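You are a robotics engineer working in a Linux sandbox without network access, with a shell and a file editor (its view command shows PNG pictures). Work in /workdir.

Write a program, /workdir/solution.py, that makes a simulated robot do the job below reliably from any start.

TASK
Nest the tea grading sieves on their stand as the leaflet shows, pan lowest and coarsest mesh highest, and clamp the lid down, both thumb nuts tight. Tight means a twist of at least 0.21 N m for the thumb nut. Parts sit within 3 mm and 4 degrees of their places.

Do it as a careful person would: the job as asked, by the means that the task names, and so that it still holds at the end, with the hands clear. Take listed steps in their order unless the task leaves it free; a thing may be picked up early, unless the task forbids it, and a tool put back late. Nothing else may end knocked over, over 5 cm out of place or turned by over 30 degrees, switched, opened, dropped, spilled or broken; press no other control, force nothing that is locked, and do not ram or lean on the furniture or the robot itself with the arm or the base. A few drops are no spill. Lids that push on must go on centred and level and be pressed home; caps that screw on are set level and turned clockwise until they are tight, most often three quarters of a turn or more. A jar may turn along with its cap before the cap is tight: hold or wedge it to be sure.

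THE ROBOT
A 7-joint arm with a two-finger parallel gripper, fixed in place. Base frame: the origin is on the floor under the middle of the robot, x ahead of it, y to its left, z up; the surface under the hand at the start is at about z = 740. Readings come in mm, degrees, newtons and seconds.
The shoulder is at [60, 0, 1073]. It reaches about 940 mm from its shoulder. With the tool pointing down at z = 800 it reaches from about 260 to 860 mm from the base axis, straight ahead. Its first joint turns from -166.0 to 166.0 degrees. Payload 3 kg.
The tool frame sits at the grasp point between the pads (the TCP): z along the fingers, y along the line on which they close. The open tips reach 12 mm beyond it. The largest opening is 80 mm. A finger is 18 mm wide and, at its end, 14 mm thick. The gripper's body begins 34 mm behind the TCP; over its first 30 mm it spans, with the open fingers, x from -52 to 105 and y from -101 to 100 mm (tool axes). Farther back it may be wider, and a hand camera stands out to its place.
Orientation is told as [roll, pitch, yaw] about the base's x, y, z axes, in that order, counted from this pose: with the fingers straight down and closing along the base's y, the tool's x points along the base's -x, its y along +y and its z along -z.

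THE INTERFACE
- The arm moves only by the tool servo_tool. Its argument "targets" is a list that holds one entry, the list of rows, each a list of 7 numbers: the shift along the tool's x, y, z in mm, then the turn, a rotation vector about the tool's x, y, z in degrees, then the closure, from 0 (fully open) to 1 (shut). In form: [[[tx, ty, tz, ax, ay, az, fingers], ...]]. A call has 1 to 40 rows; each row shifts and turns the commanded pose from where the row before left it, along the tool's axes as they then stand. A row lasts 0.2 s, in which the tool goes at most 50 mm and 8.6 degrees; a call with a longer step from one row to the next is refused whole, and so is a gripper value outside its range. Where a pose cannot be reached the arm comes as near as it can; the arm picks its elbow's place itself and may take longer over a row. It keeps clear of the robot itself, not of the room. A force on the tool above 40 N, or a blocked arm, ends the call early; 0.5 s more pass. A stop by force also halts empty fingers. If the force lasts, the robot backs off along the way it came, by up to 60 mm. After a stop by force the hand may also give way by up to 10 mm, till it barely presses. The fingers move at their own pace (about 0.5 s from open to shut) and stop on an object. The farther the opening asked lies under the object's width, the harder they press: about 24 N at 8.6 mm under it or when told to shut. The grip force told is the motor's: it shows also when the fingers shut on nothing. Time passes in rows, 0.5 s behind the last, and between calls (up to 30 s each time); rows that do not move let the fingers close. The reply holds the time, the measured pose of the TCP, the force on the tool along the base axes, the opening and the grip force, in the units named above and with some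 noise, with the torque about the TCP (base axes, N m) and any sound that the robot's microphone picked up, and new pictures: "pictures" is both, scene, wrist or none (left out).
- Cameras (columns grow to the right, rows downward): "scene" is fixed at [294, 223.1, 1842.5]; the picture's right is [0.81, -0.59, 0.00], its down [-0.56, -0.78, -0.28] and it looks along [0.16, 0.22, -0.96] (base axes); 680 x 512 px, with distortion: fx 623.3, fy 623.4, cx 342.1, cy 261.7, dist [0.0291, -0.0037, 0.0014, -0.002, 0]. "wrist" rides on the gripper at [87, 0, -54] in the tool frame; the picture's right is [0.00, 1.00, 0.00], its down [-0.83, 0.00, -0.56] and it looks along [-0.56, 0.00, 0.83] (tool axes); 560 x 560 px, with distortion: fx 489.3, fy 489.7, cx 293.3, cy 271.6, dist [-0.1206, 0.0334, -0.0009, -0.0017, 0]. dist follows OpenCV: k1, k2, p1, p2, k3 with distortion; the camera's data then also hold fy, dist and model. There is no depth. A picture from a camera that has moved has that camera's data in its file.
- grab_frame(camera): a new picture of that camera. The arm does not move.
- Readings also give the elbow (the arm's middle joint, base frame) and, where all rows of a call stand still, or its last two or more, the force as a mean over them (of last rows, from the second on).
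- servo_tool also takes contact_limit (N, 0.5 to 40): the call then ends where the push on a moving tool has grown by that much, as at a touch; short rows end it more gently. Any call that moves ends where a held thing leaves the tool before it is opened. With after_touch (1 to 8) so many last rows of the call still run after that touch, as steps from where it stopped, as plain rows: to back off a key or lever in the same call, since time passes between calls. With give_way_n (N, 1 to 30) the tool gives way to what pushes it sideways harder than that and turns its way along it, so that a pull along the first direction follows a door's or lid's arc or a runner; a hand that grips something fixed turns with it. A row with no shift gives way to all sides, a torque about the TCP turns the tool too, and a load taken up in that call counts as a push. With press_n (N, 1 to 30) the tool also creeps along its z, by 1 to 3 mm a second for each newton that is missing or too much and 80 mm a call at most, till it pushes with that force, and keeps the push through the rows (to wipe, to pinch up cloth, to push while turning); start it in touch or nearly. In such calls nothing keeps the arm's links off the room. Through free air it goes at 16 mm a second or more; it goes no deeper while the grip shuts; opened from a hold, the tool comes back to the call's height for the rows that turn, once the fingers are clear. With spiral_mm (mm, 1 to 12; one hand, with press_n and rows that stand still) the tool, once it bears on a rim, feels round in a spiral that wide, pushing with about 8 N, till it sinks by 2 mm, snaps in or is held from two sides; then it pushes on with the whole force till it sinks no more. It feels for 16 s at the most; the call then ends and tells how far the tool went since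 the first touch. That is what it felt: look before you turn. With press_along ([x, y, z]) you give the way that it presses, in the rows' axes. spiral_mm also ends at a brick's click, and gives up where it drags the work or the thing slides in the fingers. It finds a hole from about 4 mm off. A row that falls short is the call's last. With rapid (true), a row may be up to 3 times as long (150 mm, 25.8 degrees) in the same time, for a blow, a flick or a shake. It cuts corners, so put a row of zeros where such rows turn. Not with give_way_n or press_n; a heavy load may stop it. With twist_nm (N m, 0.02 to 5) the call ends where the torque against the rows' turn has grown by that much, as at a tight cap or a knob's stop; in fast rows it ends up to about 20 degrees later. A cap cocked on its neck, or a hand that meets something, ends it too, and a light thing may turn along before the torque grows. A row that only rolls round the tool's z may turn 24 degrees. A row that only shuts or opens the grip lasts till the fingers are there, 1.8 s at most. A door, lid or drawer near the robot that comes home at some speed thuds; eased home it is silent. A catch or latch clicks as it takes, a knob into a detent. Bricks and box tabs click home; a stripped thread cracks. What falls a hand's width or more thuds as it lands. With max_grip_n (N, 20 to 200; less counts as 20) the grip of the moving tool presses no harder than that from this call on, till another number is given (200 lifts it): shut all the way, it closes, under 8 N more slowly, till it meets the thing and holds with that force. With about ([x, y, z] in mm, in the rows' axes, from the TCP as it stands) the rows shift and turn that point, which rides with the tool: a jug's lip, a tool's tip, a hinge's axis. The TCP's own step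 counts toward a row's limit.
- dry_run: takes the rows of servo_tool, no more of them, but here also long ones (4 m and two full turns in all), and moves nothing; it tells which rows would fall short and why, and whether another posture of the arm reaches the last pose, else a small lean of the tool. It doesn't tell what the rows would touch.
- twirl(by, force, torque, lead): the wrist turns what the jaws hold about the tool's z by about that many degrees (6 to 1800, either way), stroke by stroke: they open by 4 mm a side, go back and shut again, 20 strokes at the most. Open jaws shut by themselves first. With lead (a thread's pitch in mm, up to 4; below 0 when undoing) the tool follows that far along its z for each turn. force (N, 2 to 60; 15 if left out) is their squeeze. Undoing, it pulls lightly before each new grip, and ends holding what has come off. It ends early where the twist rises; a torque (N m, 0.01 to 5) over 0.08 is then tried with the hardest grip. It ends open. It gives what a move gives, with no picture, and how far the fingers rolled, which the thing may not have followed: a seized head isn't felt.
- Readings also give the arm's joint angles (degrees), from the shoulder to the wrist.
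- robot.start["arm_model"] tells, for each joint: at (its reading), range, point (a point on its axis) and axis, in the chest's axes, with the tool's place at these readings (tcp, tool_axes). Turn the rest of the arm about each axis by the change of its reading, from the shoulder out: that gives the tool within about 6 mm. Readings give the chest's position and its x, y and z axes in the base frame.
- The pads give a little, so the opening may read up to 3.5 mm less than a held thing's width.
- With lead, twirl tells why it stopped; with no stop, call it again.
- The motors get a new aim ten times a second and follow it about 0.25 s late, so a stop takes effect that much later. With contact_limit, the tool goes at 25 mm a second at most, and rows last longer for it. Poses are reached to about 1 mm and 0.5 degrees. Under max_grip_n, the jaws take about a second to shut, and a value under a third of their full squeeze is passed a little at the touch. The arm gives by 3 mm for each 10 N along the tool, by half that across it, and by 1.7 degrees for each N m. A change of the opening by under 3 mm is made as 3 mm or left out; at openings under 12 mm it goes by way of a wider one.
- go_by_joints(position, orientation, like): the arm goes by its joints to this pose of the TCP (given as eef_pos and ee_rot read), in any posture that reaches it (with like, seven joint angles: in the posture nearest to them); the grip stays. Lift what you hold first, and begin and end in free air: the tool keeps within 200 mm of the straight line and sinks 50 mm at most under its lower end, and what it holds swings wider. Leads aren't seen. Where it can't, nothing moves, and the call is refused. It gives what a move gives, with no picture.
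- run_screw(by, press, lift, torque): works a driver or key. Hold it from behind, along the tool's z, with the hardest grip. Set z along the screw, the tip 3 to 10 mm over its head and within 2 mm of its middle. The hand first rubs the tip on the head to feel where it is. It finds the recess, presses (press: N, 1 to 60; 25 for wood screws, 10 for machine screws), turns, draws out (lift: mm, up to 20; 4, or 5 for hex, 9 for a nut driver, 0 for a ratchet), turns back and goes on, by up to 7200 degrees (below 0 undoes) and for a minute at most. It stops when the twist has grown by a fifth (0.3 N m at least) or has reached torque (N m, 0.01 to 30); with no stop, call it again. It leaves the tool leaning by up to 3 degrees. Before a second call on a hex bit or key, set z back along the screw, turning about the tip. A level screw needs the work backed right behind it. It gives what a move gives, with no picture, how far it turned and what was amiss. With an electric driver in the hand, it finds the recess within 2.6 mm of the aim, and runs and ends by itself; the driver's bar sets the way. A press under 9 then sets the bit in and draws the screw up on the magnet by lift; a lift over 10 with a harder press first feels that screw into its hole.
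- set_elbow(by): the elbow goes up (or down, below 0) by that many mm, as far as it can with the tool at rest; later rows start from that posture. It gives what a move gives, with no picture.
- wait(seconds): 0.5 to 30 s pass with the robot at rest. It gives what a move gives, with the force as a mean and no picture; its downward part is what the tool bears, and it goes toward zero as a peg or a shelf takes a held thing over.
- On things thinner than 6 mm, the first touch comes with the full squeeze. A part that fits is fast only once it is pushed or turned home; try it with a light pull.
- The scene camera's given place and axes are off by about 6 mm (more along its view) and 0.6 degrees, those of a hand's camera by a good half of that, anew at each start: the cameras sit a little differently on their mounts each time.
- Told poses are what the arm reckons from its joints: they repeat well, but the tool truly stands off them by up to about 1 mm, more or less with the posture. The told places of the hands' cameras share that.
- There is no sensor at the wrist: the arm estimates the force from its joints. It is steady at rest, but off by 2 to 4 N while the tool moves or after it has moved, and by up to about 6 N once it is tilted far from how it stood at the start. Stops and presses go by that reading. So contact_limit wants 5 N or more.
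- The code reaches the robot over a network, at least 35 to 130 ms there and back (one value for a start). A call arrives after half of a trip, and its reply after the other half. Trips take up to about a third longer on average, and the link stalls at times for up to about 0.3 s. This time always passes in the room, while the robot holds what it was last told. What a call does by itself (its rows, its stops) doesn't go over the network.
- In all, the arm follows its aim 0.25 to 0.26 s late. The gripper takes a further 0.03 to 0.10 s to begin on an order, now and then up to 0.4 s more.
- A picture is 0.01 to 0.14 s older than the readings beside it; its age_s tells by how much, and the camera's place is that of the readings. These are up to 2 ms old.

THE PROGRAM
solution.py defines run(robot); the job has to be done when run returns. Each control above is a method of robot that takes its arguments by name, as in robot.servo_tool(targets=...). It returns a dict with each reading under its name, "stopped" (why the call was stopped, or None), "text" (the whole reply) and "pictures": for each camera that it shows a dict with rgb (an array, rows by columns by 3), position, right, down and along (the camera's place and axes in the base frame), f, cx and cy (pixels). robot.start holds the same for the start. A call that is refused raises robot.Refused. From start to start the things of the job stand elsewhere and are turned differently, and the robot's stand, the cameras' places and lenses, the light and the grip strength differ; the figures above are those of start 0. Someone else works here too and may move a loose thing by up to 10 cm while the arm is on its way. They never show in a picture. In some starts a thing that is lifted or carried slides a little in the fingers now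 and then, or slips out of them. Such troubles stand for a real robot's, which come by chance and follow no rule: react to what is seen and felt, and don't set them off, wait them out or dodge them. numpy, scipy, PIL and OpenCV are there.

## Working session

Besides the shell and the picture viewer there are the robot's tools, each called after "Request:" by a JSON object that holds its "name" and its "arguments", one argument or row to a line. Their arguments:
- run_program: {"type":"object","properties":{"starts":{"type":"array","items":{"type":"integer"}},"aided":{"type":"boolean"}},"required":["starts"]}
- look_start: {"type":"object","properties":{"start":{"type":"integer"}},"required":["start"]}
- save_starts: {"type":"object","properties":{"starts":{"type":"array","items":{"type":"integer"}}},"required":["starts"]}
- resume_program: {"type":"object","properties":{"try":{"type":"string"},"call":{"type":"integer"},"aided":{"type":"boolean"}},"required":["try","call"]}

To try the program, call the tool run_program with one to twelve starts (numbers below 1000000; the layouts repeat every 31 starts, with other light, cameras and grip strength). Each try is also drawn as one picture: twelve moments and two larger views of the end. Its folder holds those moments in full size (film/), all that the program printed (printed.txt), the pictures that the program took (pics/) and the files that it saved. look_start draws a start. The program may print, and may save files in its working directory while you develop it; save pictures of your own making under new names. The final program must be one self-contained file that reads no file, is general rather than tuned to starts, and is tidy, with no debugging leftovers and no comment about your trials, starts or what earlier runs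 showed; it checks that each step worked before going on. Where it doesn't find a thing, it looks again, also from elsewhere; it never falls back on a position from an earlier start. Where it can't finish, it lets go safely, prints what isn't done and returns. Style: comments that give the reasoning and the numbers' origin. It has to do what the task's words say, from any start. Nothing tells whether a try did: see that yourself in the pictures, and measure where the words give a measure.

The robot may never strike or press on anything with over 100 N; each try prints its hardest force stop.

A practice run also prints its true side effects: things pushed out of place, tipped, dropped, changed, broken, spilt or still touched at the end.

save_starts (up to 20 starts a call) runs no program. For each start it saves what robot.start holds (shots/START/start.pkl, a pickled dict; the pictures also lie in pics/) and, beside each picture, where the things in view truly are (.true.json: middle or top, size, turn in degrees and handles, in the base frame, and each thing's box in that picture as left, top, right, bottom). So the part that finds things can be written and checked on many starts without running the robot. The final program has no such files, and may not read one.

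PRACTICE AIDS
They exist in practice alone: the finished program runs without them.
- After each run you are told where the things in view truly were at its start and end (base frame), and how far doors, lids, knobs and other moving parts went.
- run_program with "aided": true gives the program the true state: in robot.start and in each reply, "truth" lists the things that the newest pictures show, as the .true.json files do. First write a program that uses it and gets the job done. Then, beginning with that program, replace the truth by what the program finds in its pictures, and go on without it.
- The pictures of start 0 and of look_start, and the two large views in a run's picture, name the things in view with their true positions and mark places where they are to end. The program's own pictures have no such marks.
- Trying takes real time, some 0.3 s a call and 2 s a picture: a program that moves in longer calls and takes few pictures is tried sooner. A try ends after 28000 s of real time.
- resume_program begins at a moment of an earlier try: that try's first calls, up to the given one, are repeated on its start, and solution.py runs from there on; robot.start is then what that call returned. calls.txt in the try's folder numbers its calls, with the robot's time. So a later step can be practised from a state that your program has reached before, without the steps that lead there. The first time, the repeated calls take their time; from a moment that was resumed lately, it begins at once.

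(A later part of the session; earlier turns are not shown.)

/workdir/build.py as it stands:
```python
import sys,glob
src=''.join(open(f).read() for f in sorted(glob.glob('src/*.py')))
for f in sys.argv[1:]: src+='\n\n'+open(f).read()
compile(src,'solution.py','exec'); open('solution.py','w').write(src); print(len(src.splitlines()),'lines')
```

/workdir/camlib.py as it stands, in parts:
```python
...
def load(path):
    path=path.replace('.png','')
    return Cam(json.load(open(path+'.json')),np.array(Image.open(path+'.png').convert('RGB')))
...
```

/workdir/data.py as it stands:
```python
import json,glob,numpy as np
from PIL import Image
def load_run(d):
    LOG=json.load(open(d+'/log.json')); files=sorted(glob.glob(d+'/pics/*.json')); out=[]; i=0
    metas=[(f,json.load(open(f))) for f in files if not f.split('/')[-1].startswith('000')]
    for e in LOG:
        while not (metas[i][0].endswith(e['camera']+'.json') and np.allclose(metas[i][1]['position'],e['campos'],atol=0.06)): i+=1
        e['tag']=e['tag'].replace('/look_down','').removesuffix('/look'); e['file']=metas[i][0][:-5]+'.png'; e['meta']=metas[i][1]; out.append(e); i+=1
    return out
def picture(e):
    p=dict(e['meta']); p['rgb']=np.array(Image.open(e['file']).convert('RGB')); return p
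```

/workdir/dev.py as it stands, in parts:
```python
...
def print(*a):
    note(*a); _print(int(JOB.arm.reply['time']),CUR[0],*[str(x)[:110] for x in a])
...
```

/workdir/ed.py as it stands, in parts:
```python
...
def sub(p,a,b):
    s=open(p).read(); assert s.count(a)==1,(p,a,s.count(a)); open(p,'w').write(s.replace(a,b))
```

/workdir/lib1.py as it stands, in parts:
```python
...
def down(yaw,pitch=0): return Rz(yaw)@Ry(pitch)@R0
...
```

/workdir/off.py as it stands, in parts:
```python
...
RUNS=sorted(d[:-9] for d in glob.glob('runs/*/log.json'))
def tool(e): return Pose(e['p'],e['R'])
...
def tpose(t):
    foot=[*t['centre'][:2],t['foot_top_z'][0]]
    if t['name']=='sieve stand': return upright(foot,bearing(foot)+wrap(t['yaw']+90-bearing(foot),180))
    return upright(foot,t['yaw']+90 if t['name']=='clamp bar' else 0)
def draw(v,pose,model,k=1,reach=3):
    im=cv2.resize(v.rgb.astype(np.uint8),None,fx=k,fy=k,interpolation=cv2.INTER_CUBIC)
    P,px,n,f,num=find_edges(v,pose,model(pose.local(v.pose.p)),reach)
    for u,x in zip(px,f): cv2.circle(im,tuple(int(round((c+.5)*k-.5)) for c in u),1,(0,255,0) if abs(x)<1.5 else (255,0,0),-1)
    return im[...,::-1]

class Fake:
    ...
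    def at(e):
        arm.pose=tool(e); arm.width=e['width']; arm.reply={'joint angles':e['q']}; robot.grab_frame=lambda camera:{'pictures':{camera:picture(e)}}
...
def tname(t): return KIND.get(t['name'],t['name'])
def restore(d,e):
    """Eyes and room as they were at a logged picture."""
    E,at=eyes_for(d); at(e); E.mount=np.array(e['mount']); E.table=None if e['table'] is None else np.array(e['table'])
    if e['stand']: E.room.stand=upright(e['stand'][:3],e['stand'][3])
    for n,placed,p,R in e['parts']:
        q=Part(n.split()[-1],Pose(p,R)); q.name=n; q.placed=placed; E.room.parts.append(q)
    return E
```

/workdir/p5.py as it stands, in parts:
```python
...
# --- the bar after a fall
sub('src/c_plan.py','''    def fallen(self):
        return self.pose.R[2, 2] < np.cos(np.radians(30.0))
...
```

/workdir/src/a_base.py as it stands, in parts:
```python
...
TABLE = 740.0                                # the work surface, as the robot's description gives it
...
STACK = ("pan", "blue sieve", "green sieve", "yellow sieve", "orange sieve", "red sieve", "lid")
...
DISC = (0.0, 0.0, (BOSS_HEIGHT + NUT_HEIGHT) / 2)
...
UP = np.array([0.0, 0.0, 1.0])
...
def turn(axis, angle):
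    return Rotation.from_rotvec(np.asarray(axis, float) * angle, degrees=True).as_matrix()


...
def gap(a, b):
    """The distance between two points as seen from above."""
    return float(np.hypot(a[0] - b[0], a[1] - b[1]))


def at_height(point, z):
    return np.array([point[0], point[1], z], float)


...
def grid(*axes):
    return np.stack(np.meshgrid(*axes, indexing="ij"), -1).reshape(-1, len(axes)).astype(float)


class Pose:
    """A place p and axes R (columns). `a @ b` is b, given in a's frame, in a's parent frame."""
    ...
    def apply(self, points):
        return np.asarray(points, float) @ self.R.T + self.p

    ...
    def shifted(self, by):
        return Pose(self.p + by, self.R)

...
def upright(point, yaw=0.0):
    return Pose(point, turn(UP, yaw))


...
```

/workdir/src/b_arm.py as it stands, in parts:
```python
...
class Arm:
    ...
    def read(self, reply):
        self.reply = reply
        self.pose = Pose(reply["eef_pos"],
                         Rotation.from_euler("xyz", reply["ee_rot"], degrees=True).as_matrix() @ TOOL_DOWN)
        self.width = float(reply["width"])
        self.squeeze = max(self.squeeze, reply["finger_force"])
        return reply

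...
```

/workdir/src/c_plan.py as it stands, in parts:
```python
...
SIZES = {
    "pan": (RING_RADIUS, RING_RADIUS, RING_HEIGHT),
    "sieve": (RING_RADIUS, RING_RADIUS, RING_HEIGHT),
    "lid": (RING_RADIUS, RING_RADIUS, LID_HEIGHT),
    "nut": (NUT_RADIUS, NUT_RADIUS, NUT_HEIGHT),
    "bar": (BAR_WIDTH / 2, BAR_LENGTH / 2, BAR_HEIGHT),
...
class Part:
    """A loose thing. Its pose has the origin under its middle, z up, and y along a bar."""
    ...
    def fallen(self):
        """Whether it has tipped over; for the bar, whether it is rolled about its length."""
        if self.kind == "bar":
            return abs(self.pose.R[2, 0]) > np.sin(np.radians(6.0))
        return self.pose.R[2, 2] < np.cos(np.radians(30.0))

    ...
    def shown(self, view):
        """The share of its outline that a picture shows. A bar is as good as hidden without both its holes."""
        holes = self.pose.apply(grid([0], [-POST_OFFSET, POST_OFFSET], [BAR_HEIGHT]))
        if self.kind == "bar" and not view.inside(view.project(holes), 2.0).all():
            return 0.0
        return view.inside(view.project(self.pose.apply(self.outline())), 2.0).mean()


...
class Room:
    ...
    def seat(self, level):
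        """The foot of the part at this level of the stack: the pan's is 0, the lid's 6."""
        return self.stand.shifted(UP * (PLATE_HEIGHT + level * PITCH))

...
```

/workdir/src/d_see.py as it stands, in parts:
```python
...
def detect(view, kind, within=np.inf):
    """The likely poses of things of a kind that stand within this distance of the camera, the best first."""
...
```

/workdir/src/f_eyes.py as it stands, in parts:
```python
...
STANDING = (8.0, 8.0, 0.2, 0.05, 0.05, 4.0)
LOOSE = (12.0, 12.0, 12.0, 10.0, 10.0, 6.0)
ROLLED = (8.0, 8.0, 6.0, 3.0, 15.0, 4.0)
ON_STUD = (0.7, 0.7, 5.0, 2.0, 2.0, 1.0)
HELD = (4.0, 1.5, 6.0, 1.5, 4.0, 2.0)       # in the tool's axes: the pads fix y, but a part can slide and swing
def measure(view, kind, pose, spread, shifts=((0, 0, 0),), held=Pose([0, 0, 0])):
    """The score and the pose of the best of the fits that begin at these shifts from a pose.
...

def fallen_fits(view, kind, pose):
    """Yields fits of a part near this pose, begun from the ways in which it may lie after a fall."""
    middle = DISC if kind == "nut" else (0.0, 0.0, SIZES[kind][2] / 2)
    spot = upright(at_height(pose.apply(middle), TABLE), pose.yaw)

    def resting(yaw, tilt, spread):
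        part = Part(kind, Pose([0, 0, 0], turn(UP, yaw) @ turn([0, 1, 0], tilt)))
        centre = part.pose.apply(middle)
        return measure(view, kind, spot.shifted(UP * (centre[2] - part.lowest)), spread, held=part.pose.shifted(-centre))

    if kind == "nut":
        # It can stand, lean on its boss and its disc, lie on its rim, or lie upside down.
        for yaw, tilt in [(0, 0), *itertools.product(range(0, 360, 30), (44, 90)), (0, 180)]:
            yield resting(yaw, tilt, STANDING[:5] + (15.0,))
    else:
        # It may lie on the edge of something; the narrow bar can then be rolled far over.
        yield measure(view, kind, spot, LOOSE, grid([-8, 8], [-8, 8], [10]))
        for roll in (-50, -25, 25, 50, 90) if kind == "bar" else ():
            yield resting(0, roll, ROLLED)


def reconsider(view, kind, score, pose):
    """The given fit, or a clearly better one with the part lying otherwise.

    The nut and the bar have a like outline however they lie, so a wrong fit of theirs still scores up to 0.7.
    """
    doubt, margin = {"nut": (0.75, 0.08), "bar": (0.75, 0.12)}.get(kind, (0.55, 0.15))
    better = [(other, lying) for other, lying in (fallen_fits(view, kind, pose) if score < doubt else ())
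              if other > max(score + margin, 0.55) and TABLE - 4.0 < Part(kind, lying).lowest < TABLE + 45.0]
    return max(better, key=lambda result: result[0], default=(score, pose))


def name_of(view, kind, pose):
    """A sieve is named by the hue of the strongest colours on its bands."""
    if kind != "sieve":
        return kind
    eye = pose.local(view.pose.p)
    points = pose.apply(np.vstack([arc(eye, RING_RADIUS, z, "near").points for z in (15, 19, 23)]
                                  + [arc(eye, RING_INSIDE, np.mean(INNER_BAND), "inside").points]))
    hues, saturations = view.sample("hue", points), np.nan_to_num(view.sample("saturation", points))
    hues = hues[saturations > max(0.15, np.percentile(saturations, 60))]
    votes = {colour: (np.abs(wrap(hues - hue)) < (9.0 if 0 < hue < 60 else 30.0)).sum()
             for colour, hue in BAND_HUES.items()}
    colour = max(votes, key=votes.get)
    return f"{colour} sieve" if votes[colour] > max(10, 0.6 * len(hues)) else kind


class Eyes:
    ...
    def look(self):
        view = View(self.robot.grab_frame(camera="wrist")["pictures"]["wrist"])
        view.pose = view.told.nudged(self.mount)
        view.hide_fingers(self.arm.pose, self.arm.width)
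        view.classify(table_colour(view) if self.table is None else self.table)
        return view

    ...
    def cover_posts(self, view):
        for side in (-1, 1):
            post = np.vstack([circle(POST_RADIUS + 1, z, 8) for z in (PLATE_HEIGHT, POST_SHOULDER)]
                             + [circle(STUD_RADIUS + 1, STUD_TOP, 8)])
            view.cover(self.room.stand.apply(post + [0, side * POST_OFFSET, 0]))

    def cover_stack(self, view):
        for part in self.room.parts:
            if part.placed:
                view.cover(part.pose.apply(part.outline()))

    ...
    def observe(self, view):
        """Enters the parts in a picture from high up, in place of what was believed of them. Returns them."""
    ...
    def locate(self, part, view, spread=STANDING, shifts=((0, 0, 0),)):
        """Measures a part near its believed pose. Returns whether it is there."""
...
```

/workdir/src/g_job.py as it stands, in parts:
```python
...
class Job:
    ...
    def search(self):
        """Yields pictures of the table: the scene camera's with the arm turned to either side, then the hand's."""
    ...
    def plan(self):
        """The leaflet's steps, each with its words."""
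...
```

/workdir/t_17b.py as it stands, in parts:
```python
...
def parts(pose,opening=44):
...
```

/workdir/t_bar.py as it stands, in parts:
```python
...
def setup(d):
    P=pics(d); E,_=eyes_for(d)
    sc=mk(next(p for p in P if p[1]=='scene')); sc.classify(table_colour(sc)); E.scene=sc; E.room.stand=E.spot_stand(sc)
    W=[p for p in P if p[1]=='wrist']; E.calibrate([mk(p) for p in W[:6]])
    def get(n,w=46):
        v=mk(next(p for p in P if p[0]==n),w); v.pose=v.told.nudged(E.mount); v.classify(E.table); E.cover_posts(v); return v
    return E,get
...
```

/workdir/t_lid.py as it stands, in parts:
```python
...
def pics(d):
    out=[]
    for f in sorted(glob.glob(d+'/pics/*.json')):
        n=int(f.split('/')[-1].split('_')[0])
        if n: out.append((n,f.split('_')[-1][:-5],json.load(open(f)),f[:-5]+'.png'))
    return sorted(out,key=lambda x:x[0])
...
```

```bash
cd /workdir && cat > t_bar2.py <<'EOF'
from t_bar import *
E,get=setup('runs/038_start222')
print(E.mount,E.table,E.room.stand.p,E.room.stand.yaw,E.room.leaflet.p,E.room.leaflet.yaw)
def show(p): return '%s roll %.0f pitch %.1f yaw %.1f low %.1f'%(p.apply([0,0,5]).round(1),np.degrees(np.arctan2(-p.R[2,0],p.R[2,2])),np.degrees(np.arcsin(p.R[2,1])),p.yaw,Part('bar',p).lowest)
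P=[p[0] for p in pics('runs/038_start222') if p[1]=='wrist' and 218<p[0]<275]
bar=None
for n in P:
    v=get(n); z=v.tool.p[2]; t=time.time()
    if z>1000:
        s=[p for p in E.observe(v) if p.kind=='bar']
        if s: bar=s[0]
        print(n,'z %.0f'%z,[show(p.pose) for p in s],'%.1fs'%(time.time()-t))
    elif bar:
        sh=bar.shown(v); ok=E.locate(bar,v); print(n,'z %.0f'%z,'shown %.2f'%sh,ok,show(bar.pose),'%.1fs'%(time.time()-t))
EOF
python t_bar2.py
```

```text
[-0.33  0.24  0.4   0.14 -0.14 -0.12] [ 0.12 -0.26  4.86] [718.52 -15.62 740.  ] -13.344704747256188 [894.71  16.59 740.  ] -2.3447047472561877
231 z 1061 [] 0.1s
234 z 1070 ['[441.2 104.4 745. ] roll -0 pitch 0.0 yaw 51.6 low 740.0'] 0.2s
239 z 893 shown 1.00 True [441.3 104.3 745. ] roll -0 pitch 0.0 yaw 51.6 low 740.0 0.0s
241 z 793 shown 0.95 True [441.3 104.6 745. ] roll -0 pitch -0.0 yaw 51.6 low 740.0 0.0s
247 z 797 shown 0.97 False [441.3 104.6 745. ] roll -0 pitch -0.0 yaw 51.6 low 740.0 0.1s
254 z 1069 [] 0.2s
256 z 1070 ['[ 603.5 -105.1  751.6] roll 32 pitch 0.1 yaw -3.3 low 739.7'] 0.6s
258 z 1070 ['[ 603.  -105.6  750.9] roll 35 pitch -0.2 yaw -3.2 low 738.5'] 1.0s
262 z 906 shown 1.00 True [ 602.8 -104.9  751. ] roll 35 pitch -0.2 yaw -3.4 low 738.7 0.0s
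264 z 806 shown 0.98 True [ 602.9 -104.8  751.2] roll 35 pitch -0.2 yaw -3.5 low 738.8 0.0s
268 z 1070 [] 0.3s
270 z 1070 ['[ 602.9 -105.9  749.9] roll 34 pitch -0.6 yaw -3.2 low 737.0'] 1.0s
274 z 906 shown 1.00 True [ 602.9 -104.7  750.9] roll 32 pitch 0.2 yaw -3.4 low 738.8 0.2s
```

```bash
cd /workdir && sed -i 's/TABLE - 4.0 < Part(kind, lying)/TABLE - 6.0 < Part(kind, lying)/' src/f_eyes.py && cat > r222.py <<'EOF'
def run(robot):
    st=pickle.load(open(f'/workdir/shots/{222%31}/start.pkl','rb'))
    class R:
        start=dict(robot.start,arm_model=st['arm_model'],pictures=st['pictures']); Refused=robot.Refused
        def __getattr__(s,n): return getattr(robot,n)
    job=Job(R()); E=job.eyes; room=job.room; job.arm.closure=1-job.arm.width/80
    E.mount=np.array([-0.33,0.24,0.4,0.14,-0.14,-0.12]); E.table=np.array([0.12,-0.26,4.86]); E.calibrated=True
    room.stand=upright([718.52,-15.62,740],-13.345); room.leaflet=upright([894.71,16.59,740],-2.34)
    def add(n,pose,placed=True):
        q=Part(n.split()[-1],pose); q.name=n; q.placed=placed; room.parts.append(q); return q
    for l,n in enumerate(STACK): add(n,room.seat(l))
    add('rest',upright([579,-17,740],REST_YAW),False); add('nut',upright([469,-33,740]),False); add('nut',upright([648,-344,740]),False)
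    add('bar',upright([600,-100,740],0),False)
    next(job.search())
    left=job.plan(); go(job,left[9:])
EOF
python - <<'EOF'
import json,glob
for f in glob.glob('/workdir/shots/5/pics/*scene.true.json'):
    for t in json.load(open(f))['things'] if isinstance(json.load(open(f)),dict) else json.load(open(f)):
        if 'bar' in t['name']: print(t)
EOF
```

```text
{'name': 'clamp bar', 'centre': [579.0, -17.0, 758.0], 'size': [196.0, 28.0, 10.0], 'yaw': -98.0, 'tilt': 0, 'foot_top_z': [753.0, 763.0], 'box': [345, 225, 417, 290]}
{'name': 'bar rest', 'centre': [579.0, -17.0, 746.0], 'size': [100.0, 40.0, 13.0], 'yaw': -98.0, 'tilt': 0, 'foot_top_z': [740.0, 753.0], 'box': [358, 238, 403, 280]}
```

```bash
cd /workdir && sed -i 's/REST_YAW/-8/' r222.py && python build.py dev.py res.py r222.py
```

```text
1872 lines
```

Request:
{"name": "resume_program", "arguments": {
  "try": "038_start222",
  "call": 216,
  "aided": true
}}

```text
start 222: the program ran to its end; ended at 1132 s after 311 calls; force stops 1, the hardest at 40 N; side effects: none; picture: runs/039_start222/film.png
truly, at the start (base frame, mm): sieve stand middle [717.0, -16.0, 849.0], turned -104.0 degrees; brass pan middle [866.0, -329.0, 756.0], turned 80.0 degrees; blue sieve middle [709.0, 217.0, 756.0], turned -93.0 degrees; green sieve middle [461.0, -230.0, 756.0], turned 164.0 degrees; yellow sieve middle [749.0, 394.0, 756.0], turned 64.0 degrees; orange sieve middle [594.0, -444.0, 756.0], turned 95.0 degrees; red sieve middle [531.0, 199.0, 756.0], turned -129.0 degrees; sieve lid middle [524.0, 373.0, 753.0], turned -74.0 degrees; clamp bar middle [579.0, -17.0, 758.0], turned -98.0 degrees; thumb nut middle [469.0, -33.0, 748.0], turned -28.0 degrees; thumb nut middle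 [648.0, -344.0, 748.0], turned -21.0 degrees; bar rest middle [579.0, -17.0, 746.0], turned -98.0 degrees
truly, at the end (base frame, mm): sieve stand middle [717.0, -16.0, 849.0], turned -103.0 degrees; brass pan middle [718.0, -17.0, 772.0], turned 98.0 degrees; blue sieve middle [719.0, -16.0, 796.0], turned -116.0 degrees; green sieve middle [719.0, -16.0, 820.0], turned -174.0 degrees; yellow sieve middle [718.0, -15.0, 844.0], turned 26.0 degrees; orange sieve middle [718.0, -16.0, 868.0], turned 133.0 degrees; red sieve middle [719.0, -16.0, 892.0], turned -158.0 degrees; sieve lid middle [718.0, -17.0, 913.0], turned -109.0 degrees; clamp bar middle [718.0, -16.0, 933.0], turned -104.0 degrees; thumb nut middle [699.0, -94.0, 946.0], turned -41.0 degrees; thumb nut middle [736.0, 62.0, 946.0], turned -1.0 degrees; bar rest middle [579.0, -17.0, 746.0], turned -99.0 degrees; leaflet middle [980.0, 15.0, 873.0], turned -93.0 degrees
385 bar Trouble: the bar sits askew in the hand
422 bar Trouble: the bar has to be laid down for a better grip
456 bar Trouble: the bar has to be laid down for a better grip
492 bar Trouble: the bar has to be laid down for a better grip
526 bar Trouble: the bar has to be laid down for a better grip
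564 bar Trouble: the bar has to be laid down for a better grip
650 nut spiral
1131 nut left []
```

```bash
cd /workdir && sed -n 1,110p runs/039_start222/detail.txt | grep -v '  pic' | cut -c1-260; grep STOP runs/039_start222/detail.txt | cut -c1-600
```

```text
  366.2   observe ['bar [ 600.1 -105.8  745.6] 34 ERR [ 1.  -0.9 -2.2] truetilt 32', 'nut [469.8 -33.7 740. ] 0 ERR [ 0.8 -0.7  0.5] truetilt 0', 'nut [ 650.4 -344.4  740. ] 0 ERR [ 2.4 -0.4  0.5] truetilt 0']
  366.2 found bar [ 600.1 -105.8  745.6]
  376.3   locate bar True 0.34 [ 599.9 -104.6  746.7] tilt 32.7 in stand [ -94.9 -114.     6.7] ERR [ 0.6  0.2 -1.1] truetilt 32
  382.8   feel -24.0 False z 753.5
  385.8 Trouble: the bar sits askew in the hand
  391.8   feel -25.0 False z 753.3
  392.9 released at [ 497.1 -259.7  752.4]
  400.4   follow True 0.71 [718.5 -15.6 740. ] -13.3
  403.6   observe ['bar [ 500.5 -209.3  741.7] 6 ERR [1.1 0.6 1.6] truetilt 0', 'nut [ 650.4 -344.5  740. ] 0 ERR [ 2.4 -0.5  0.5] truetilt 0']
  403.6 found bar [ 500.5 -209.3  741.7]
  419.7   feel -24.0 False z 753.3
  422.2   in_hand bar 0.79 change [-0.4  0.9 -2.8] 0.4deg w 27.3 ERR [1.4 0.4 0. ] truetilt 0
  422.2 picked bar room 47 lean 1 roll -112
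  422.2 Trouble: the bar has to be laid down for a better grip
  426.9   feel -25.0 False z 755.9
  428.1 released at [ 499.7 -209.1  754.6]
  435.4   follow True 0.73 [718.5 -15.6 740. ] -13.3
  438.6   observe ['bar [ 499.9 -209.7  741.9] 7 ERR [1.4 0.2 1.8] truetilt 0', 'nut [ 650.8 -344.6  740. ] 0 ERR [ 2.8 -0.6  0.5] truetilt 0']
  438.6 found bar [ 499.9 -209.7  741.9]
  453.9   feel -24.0 False z 753.5
  456.4   in_hand bar 0.78 change [-0.6  0.2 -0.6] 0.7deg w 27.3 ERR [ 1.   0.  -0.7] truetilt 0
  456.4 picked bar room 47 lean 1 roll -112
  456.4 Trouble: the bar has to be laid down for a better grip
  461.1   feel -25.0 False z 753.5
  462.3 released at [ 499.1 -208.9  752.9]
  469.6   follow True 0.72 [718.5 -15.6 740. ] -13.3
  472.8   observe ['bar [ 498.9 -210.5  740.1] 9 ERR [ 0.7 -0.6  0.1] truetilt 0', 'nut [ 650.2 -344.7  740. ] 0 ERR [ 2.2 -0.7  0.5] truetilt 0']
  472.8 found bar [ 498.9 -210.5  740.1]
  490.0   feel -24.0 False z 752.4
  490.8   STOP time: 490.8 | eef_pos: [499.7, -211.2, 752.5] | ee_rot: [0.0, 0.3, 86.3] | wrist_force: [-0.2, -0.5, 0.2] | mean force: [-1.0, -0.07, 4.69] | moment: [0.08, -0.01, 0.12] | width: 27.3 | finger_force: 31.0 | joint angles: [-23.5, 28.7, -1.6, 136.
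  492.2   in_hand bar 0.78 change [-1.  -1.1  1.6] 0.3deg w 27.3 ERR [ 0.6 -0.  -0.9] truetilt 0
  492.2 picked bar room 45 lean 0 roll -112
  492.2 Trouble: the bar has to be laid down for a better grip
  497.2   feel -25.0 True z 752.6
  498.4 released at [ 499.2 -211.1  752.7]
  505.7   follow True 0.72 [718.5 -15.6 740. ] -13.3
  508.9   observe ['bar [ 498.7 -209.8  741.7] 7 ERR [1.3 0.1 1.7] truetilt 0', 'nut [ 650.3 -344.2  740. ] 0 ERR [ 2.3 -0.2  0.5] truetilt 0']
  508.9 found bar [ 498.7 -209.8  741.7]
  524.2   feel -24.0 False z 753.4
  526.7   in_hand bar 0.78 change [-0.7  1.4 -0.5] 0.8deg w 27.3 ERR [ 1.6 -0.3 -0.9] truetilt 0
  526.7 picked bar room 47 lean 1 roll -112
  526.7 Trouble: the bar has to be laid down for a better grip
  532.5   feel -25.0 False z 753.5
  533.4 released at [ 499.5 -207.4  752.4]
  540.9   follow True 0.72 [718.5 -15.6 740. ] -13.3
  544.1   observe ['bar [ 499.  -208.8  741. ] 12 ERR [1.  0.1 0.9] truetilt 0', 'nut [ 650.4 -344.5  740. ] 0 ERR [ 2.4 -0.5  0.5] truetilt 0']
  544.1 found bar [ 499.  -208.8  741. ]
  562.0   feel -24.0 True z 752.8
  564.5   in_hand bar 0.78 change [-1.   0.   1.9] 0.7deg w 27.3 ERR [1.2 0.  0.1] truetilt 0
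  564.5 picked bar room 46 lean 0 roll -112
  564.5 Trouble: the bar has to be laid down for a better grip
  569.6   feel -25.0 True z 752.7
  570.7 released at [ 498.6 -210.   752.7]
  578.1   follow True 0.71 [718.5 -15.6 740. ] -13.3
  581.3   observe ['bar [ 499.2 -210.4  738.8] 3 ERR [ 1.5 -0.3 -1.3] truetilt 0', 'nut [ 650.4 -344.4  740. ] 0 ERR [ 2.4 -0.4  0.5] truetilt 0']
  581.3 found bar [ 499.2 -210.4  738.8]
  586.8   locate bar True 0.92 [ 499.  -210.5  738.8] tilt 3.2 in stand [-168.6 -240.2   -1.2] ERR [ 1.3 -0.4 -1.2] truetilt 0
  588.6   locate bar True 0.00 [ 499.8 -210.1  740.3] tilt 1.4 in stand [-168.  -239.7    0.3] ERR [ 1.6 -0.1  0.3] truetilt 0
  592.7   feel -24.0 True z 755.5
  595.2   in_hand bar 0.79 change [-0.3  0.   0.1] 2.6deg w 27.3 ERR [ 1.7 -0.8 -0.2] truetilt 0
  595.2 picked bar room 35 lean 5 roll 64
  606.1   in_hand bar 0.78 change [ 1.8 -0.4 -0.3] 1.3deg w 27.3 ERR [ 0.4  0.3 -0.8] truetilt 2
  613.5   feel -51.0 True z 943.0
  614.6 released at [708.7 -55.7 943. ]
  616.4   locate bar True 0.82 [718.5 -15.5 927.4] tilt 0.5 in stand [ -0.1   0.1 187.4] ERR [ 0.4  0.5 -0.6] truetilt 0
  621.5   observe ['nut [469.8 -33.3 740. ] 0 ERR [ 0.8 -0.3  0.5] truetilt 0']
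  621.5 found nut [469.8 -33.3 740. ]
  630.2   locate nut True 0.87 [469.6 -33.5 740. ] tilt 0.0 in stand [-238.   -74.8   -0. ] ERR [ 0.6 -0.5  0.5] truetilt 0
  632.1   locate nut True 0.87 [469.7 -33.  740. ] tilt 0.0 in stand [-238.1  -74.4   -0. ] ERR [ 0.7 -0.   0.5] truetilt 0
  635.9   feel -24.0 False z 755.6
  490.8   STOP time: 490.8 | eef_pos: [499.7, -211.2, 752.5] | ee_rot: [0.0, 0.3, 86.3] | wrist_force: [-0.2, -0.5, 0.2] | mean force: [-1.0, -0.07, 4.69] | moment: [0.08, -0.01, 0.12] | width: 27.3 | finger_force: 31.0 | joint angles: [-23.5, 28.7, -1.6, 136.9, 2.3, 14.3, -113.5] | elbow: [264.1, -92.0, 1311.0] | joints allow a turn about the tool's z of: [280.0, -140.0] | chest position: [0.2, -0.1, 1073.1] | chest axes: [[1.0, 0.0, 0.0], [0.0, 1.0, 0.0], [0.0, 0.0, 1.0]] | stops so far: 1, the hardest at 40 N | stopped in row 1: the force on the tool passed its limit at 40 N (the readings a
  650.3   STOP time: 650.3 | eef_pos: [699.5, -92.8, 960.8] | ee_rot: [0.4, -0.6, 37.0] | wrist_force: [-0.1, -0.7, 0.9] | mean force: [-1.02, -0.66, 3.62] | moment: [-0.03, 0.22, 0.1] | width: 29.4 | finger_force: 31.1 | joint angles: [-6.5, 23.3, -2.2, 103.4, 2.0, 53.3, -46.6] | elbow: [258.9, -25.8, 1331.0] | joints allow a turn about the tool's z of: [190.0, -170.0] | the tool went since the first touch: [-0.4, 0.2, -13.0] | chest position: [0.2, -0.1, 1073.1] | chest axes: [[1.0, 0.0, 0.0], [0.0, 1.0, 0.0], [0.0, 0.0, 1.0]] | stops so far: 1, the hardest at 40 N | stopped in row 5: it san
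```

```bash
cd /workdir && cat > t_bar3.py <<'EOF'
from off import *
d='runs/039_start222'; L=load_run(d)
def show(p): return '%s roll %.0f pitch %.1f yaw %.1f low %.1f'%(p.apply([0,0,5]).round(1),np.degrees(np.arctan2(-p.R[2,0],p.R[2,2])),np.degrees(np.arcsin(p.R[2,1])),p.yaw,Part('bar',p).lowest)
ims=[]
for i,e in enumerate(L):
    if e['part']=='bar' and 'confirm' in e['tag']:
        E=restore(d,e); v=E.look(); E.cover_posts(v); E.cover_stack(v); t=[t for t in e['truth'] if t['name']=='clamp bar'][0]
        for r in detect(v,'bar',420):
            print(i,'rough',r.p.round(),r.yaw,'true',t['centre'],t['yaw']+90)
            for z in (740,753):
                s,p=measure(v,'bar',r.at(z),STANDING); print('   flat',z,round(s,2),show(p))
                if z==740 and len(ims)<2: ims.append(draw(v,p,bar_edges))
            print('   true',round(measure(v,'bar',tpose(t),STANDING)[0],2),[round(x[0],2) for x in fallen_fits(v,'bar',p)])
cv2.imwrite('v/bar3.png',np.hstack(ims))
EOF
python t_bar3.py
```

```text
1 rough [ 602. -102.  740.] 0.0 true [602.0, -105.0, 752.0] 177.0
   flat 740 0.68 [ 603.  -106.6  745. ] roll -0 pitch -0.0 yaw -3.4 low 740.0
   flat 753 0.72 [ 603.7 -103.7  758. ] roll 0 pitch -0.0 yaw -3.3 low 753.0
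   true 0.68 [np.float64(0.74), np.float64(0.64), np.float64(0.7), np.float64(0.93), np.float64(0.92), np.float64(0.92)]
6 rough [ 503. -204.  740.] -183.0 true [500.0, -210.0, 745.0] 176.0
   flat 740 0.68 [ 501.8 -209.9  745. ] roll 0 pitch -0.0 yaw -183.6 low 740.0
   flat 753 0.53 [ 504.5 -207.9  758. ] roll 0 pitch 0.0 yaw -183.6 low 753.0
   true 0.68 [np.float64(0.92), np.float64(0.65), np.float64(0.93), np.float64(0.71), np.float64(0.71), np.float64(0.66)]
11 rough [ 502. -206.  740.] -183.0 true [499.0, -210.0, 745.0] 176.0
   flat 740 0.69 [ 501.1 -210.3  745. ] roll -0 pitch -0.0 yaw -183.6 low 740.0
   flat 753 0.52 [ 503.9 -208.3  758. ] roll 0 pitch 0.0 yaw -183.5 low 753.0
   true 0.69 [np.float64(0.93), np.float64(0.66), np.float64(0.93), np.float64(0.72), np.float64(0.7), np.float64(0.65)]
16 rough [ 504. -207.  740.] -186.0 true [499.0, -210.0, 745.0] 176.0
   flat 740 0.69 [ 500.3 -210.6  745. ] roll 0 pitch -0.0 yaw -183.6 low 740.0
   flat 753 0.53 [ 503.1 -208.7  758. ] roll 0 pitch 0.0 yaw -183.5 low 753.0
   true 0.69 [np.float64(0.9), np.float64(0.66), np.float64(0.93), np.float64(0.73), np.float64(0.71), np.float64(0.66)]
21 rough [ 502. -206.  740.] -183.0 true [498.0, -210.0, 745.0] 176.0
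   flat 740 0.69 [ 500.  -210.3  745. ] roll 0 pitch -0.0 yaw -183.5 low 740.0
   flat 753 0.53 [ 502.8 -208.4  758. ] roll 0 pitch 0.0 yaw -183.5 low 753.0
   true 0.77 [np.float64(0.94), np.float64(0.67), np.float64(0.94), np.float64(0.71), np.float64(0.71), np.float64(0.64)]
26 rough [ 503. -204.  740.] -186.0 true [499.0, -209.0, 745.0] 176.0
   flat 740 0.68 [ 500.6 -209.2  745. ] roll 0 pitch -0.0 yaw -183.6 low 740.0
   flat 753 0.44 [ 501.8 -207.1  758. ] roll -0 pitch 0.0 yaw -184.4 low 753.0
   true 0.68 [np.float64(0.93), np.float64(0.66), np.float64(0.92), np.float64(0.71), np.float64(0.72), np.float64(0.65)]
31 rough [ 502. -205.  740.] -183.0 true [498.0, -210.0, 745.0] 176.0
   flat 740 0.68 [ 499.9 -210.   745. ] roll 0 pitch -0.0 yaw -183.6 low 740.0
   flat 753 0.5 [ 502.7 -208.1  758. ] roll 0 pitch 0.0 yaw -183.5 low 753.0
   true 0.68 [np.float64(0.94), np.float64(0.66), np.float64(0.92), np.float64(0.71), np.float64(0.7), np.float64(0.65)]
```

View /workdir/v/bar3.png

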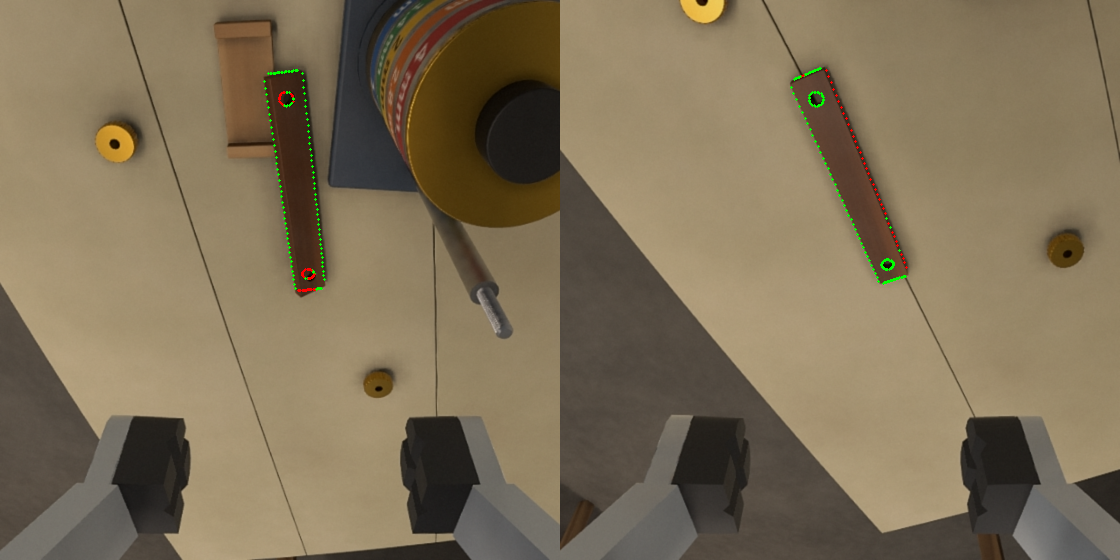

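```bash
cd /workdir && python - <<'EOF'
from ed import sub
s=open('src/f_eyes.py').read()
a=s.index('def fallen_fits'); b=s.index('def name_of')
s=s[:a]+'''def fallen_fits(view, kind, pose):
    """Fits of a part near this pose, begun from the ways in which it may lie after a fall."""
    middle = DISC if kind == "nut" else (0.0, 0.0, SIZES[kind][2] / 2)
    spot = upright(at_height(pose.apply(middle), TABLE), pose.yaw)

    def resting(yaw, tilt, spread):
        part = Part(kind, Pose([0, 0, 0], turn(UP, yaw) @ turn([0, 1, 0], tilt)))
        centre = part.pose.apply(middle)
        return measure(view, kind, spot.at(TABLE + centre[2] - part.lowest), spread, held=part.pose.shifted(-centre))

    if kind == "nut":
        # It can stand, lean on its boss and its disc, lie on its rim, or lie upside down.
        return [resting(yaw, tilt, STANDING[:5] + (15.0,))
                for yaw, tilt in [(0, 0), *itertools.product(range(0, 360, 30), (44, 90)), (0, 180)]]
    # The others may lie on the edge of something. The narrow bar can then be rolled far over.
    rolled = [resting(0, roll, ROLLED) for roll in (-50, -25, 25, 50, 90) if kind == "bar"]
    return ([measure(view, kind, spot, PITCHED if kind == "bar" else LOOSE, grid([-8, 8], [-8, 8], [10]))]
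            + [result for result in rolled if Part(kind, result[1]).fallen])


def reconsider(view, kind, score, pose):
    """The given fit, or a clearly better one with the part lying otherwise.

    A nut or a bar has much the same outline however it lies, so a wrong fit of theirs still scores up to 0.7.
    """
    doubt, margin = {"nut": (0.75, 0.08), "bar": (0.75, 0.12)}.get(kind, (0.55, 0.15))
    needed = max(score + margin, 0.55)
    for other, lying in fallen_fits(view, kind, pose) if score < doubt else ():
        height = Part(kind, lying).lowest - TABLE
        if other > max(needed, score) and -6.0 < height < 45.0:
            score, pose = other, lying.shifted(UP * max(0.0, -height))
    return score, pose


'''+s[b:]
open('src/f_eyes.py','w').write(s)
sub('src/f_eyes.py','''ROLLED = (8.0, 8.0, 6.0, 3.0, 15.0, 4.0)
''','''PITCHED = (12.0, 12.0, 12.0, 10.0, 0.05, 6.0)
ROLLED = (8.0, 8.0, 6.0, 3.0, 15.0, 4.0)
''')
sub('src/c_plan.py','''        """Whether it has tipped over; for the bar, whether it is rolled about its length."""
        if self.kind == "bar":
            return abs(self.pose.R[2, 0]) > np.sin(np.radians(6.0))
''','''        """Whether it has tipped over. The bar does so about its length; a shadow beside it can feign 12 degrees."""
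        if self.kind == "bar":
            return abs(self.pose.R[2, 0]) > np.sin(np.radians(18.0))
''')
EOF
cat > t_rec.py <<'EOF'
# regression: where does reconsider change a fit, and is it then right?
import off
from off import *
from multiprocessing import Pool
_re=off.reconsider
def work(d):
    out=[]; n=[0,0]
    try: L=load_run(d)
    except Exception as x: return [],n
    for i,e in enumerate(L):
        if e['camera']!='wrist' or not e.get('truth') or 'parts' not in e or e.get('table') is None or not e.get('stand'): continue
        if not any(k in e['tag'] for k in('confirm','approach')): continue
        def re(view,kind,score,pose):
            s,p=_re(view,kind,score,pose); n[0]+=1
            if p is not pose:
                n[1]+=1; mid=p.apply([0,0,SIZES[kind][2]/2]); l=[t for t in e['truth'] if tname(t).split()[-1]==kind]
                t=min(l,key=lambda t:np.linalg.norm(mid-t['centre'])) if l else None
                out.append(f"{d[5:]} {i} {e['tag'][-22:]} {kind} {score:.2f}->{s:.2f} tilt {np.degrees(np.arccos(p.R[2,2])):.0f} "+(f"true {t['tilt']} err {(mid-t['centre']).round(1)} was {(pose.apply([0,0,SIZES[kind][2]/2])-t['centre']).round(1)}" if t else 'none'))
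            return s,p
        off.reconsider=re
        E=restore(d,e); v=E.look()
        if 'confirm' in e['tag']: E.observe(v)
        else:
            E.cover_posts(v); c=[p for p in E.room.parts if p.name==e['part'] and not p.placed]
            if c:
                p=min(c,key=lambda p:gap(p.pose.p,e['p']))
                if p.shown(v)>0.35: E.locate(p,v)
    return out,n
if __name__=='__main__':
    R=[d for d in RUNS if int(d[5:8])>=int(sys.argv[1])]
    with Pool(8) as P: res=P.map(work,R,1)
    for o,n in res:
        for l in o: print(l)
    print(len(R),np.sum([n for o,n in res],0))
EOF
nproc; python build.py; time python t_rec.py 25 | cut -c1-170 | tail -70
```

```text
2
1775 lines
025_start102 7 g/find/confirm/look_at sieve 0.19->0.86 tilt 0 true 0 err [0.5 2.7 1.3] was [-12.6  26.7  -0. ]
025_start72 17 g/find/confirm/look_at sieve 0.06->0.82 tilt 0 true 0 err [-1.6 -1.   2.6] was [ -0.7 -38.3  -0. ]
025_start73 17 g/find/confirm/look_at sieve 0.04->0.77 tilt 2 true 0 err [-5.6  2.1  8.9] was [-38.8 -13.    0. ]
025_start73 40 g/find/confirm/look_at bar 0.63->0.89 tilt 1 true 0 err [-4.8 -0.7  1.2] was [ 6.5  4.5 13. ]
025_start74 11 g/find/confirm/look_at bar 0.39->0.83 tilt 2 true 0 err [2.7 4.8 3.4] was [16.2  5.2 13. ]
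025_start75 17 g/find/confirm/look_at sieve 0.05->0.82 tilt 1 true 0 err [-0.7  0.1  1.8] was [-15.2 -35.4   0. ]
025_start75 29 g/find/confirm/look_at sieve 0.10->0.76 tilt 3 true 0 err [2.6 4.6 7.8] was [22.8  2.4  0. ]
025_start76 17 g/find/confirm/look_at sieve 0.16->0.74 tilt 4 true 0 err [2.2 6.2 9.7] was [13.7  0.6  0. ]
025_start77 7 g/find/confirm/look_at sieve 0.18->0.85 tilt 0 true 0 err [0.  0.2 0. ] was [-8.8 33.   0. ]
025_start91 7 g/find/confirm/look_at sieve 0.09->0.84 tilt 0 true 0 err [-1.4  3.8  3.6] was [-12.1  27.5   0. ]
025_start92 11 g/find/confirm/look_at sieve 0.08->0.83 tilt 0 true 0 err [-0.4 -0.4  1.7] was [ -9.7 -24.   -0. ]
025_start92 80 g/find/confirm/look_at nut 0.71->0.82 tilt 180 true 180 err [-1.  -1.1  0.5] was [0.2 2.2 0.5]
025_start92 84 g/find/confirm/look_at nut 0.58->0.77 tilt 180 true 180 err [-1.4 -1.   0.5] was [0.5 1.6 0.5]
025_start92 88 g/find/confirm/look_at nut 0.57->0.76 tilt 180 true 180 err [-1.1 -1.   0.5] was [0.7 1.6 0.5]
025_start92 92 g/find/confirm/look_at nut 0.55->0.73 tilt 180 true 180 err [-1.3 -0.7  0.5] was [0.5 1.9 0.5]
025_start92 96 g/find/confirm/look_at nut 0.57->0.77 tilt 180 true 180 err [-1.4 -1.5  0.5] was [0.4 1.1 0.5]
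025_start92 100 g/find/confirm/look_at nut 0.58->0.77 tilt 180 true 180 err [-1.3 -1.1  0.5] was [0.3 1.5 0.5]
025_start92 104 g/find/confirm/look_at nut 0.58->0.77 tilt 180 true 180 err [-1.5 -1.   0.5] was [0.2 1.7 0.5]
025_start93 47 g/find/confirm/look_at bar 0.66->0.82 tilt 3 true 0 err [-17.3  18.7  20.8] was [-12.2  13.6  13. ]
026_start92 0 g/find/confirm/look_at nut 0.69->0.84 tilt 180 true 180 err [-1.1 -1.   0.5] was [0.3 2.3 0.5]
026_start92 5 g/find/confirm/look_at nut 0.44->0.89 tilt 44 true 43 err [-0.4 -0.1  0.6] was [-4.4 -4.3 -3.5]
028_start92 0 g/find/confirm/look_at nut 0.48->0.89 tilt 44 true 43 err [-0.8  0.1  0.6] was [-4.3 -4.1 -3.5]
028_start92 8 g/find/confirm/look_at nut 0.43->0.75 tilt 90 true 90 err [-0.4 -0.5  1. ] was [-8.4 -1.5 -6.5]
031_start121 22 g/find/confirm/look_at sieve 0.08->0.79 tilt 1 true 0 err [-0.9 -0.1  1.2] was [-14.7 -15.4   0. ]
031_start122 7 g/find/confirm/look_at sieve 0.13->0.87 tilt 1 true 0 err [-3.   3.6  2.2] was [-16.6  31.1   0. ]
031_start123 11 g/find/confirm/look_at sieve 0.10->0.79 tilt 0 true 0 err [-0.3  0.4  1.8] was [ -6. -21.   0.]
031_start124 47 g/find/confirm/look_at bar 0.35->0.57 tilt 0 true 0 err [-31.7  28.7  26.2] was [-37.8  32.5  13. ]
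031_start126 27 g/find/confirm/look_at bar 0.65->0.87 tilt 2 true 0 err [-5.1 -3.5  2.9] was [-5.5 -2.8 -0. ]
031_start129 17 g/find/confirm/look_at sieve 0.04->0.80 tilt 2 true 0 err [-0.   2.1 -0. ] was [ 17.  -29.7   0. ]
031_start129 29 g/find/confirm/look_at sieve 0.13->0.78 tilt 4 true 0 err [ 2.6 14.  13.9] was [21.2  8.1  0. ]
031_start130 7 g/find/confirm/look_at sieve 0.08->0.85 tilt 0 true 0 err [ 0.2 -0.5  0. ] was [ 2.6 35.8 -0. ]
031_start130 22 g/find/confirm/look_at sieve 0.03->0.76 tilt 3 true 0 err [-7.9  2.2 13.1] was [-36.7 -30.9  -0. ]
031_start131 7 g/find/confirm/look_at sieve 0.07->0.82 tilt 1 true 0 err [3.8 9.7 7.4] was [16.6 25.6  0. ]
039_start222 1 g/find/confirm/look_at bar 0.72->0.93 tilt 34 true 32 err [ 1.  -0.9  1. ] was [1.7 1.3 6. ]
039_start222 2 semble/g/pick/approach bar 0.73->0.92 tilt 33 true 32 err [0.6 0.2 0.1] was [ 0.5  0.2 -2.2]
039_start222 33 semble/g/pick/approach bar 0.67->0.83 tilt 0 true 0 err [ 1.6 -0.1  0.3] was [ 1.2 -1.  -1. ]
35 [1073   36]
real	1m18.626s
user	2m34.487s
sys	0m1.281s
```

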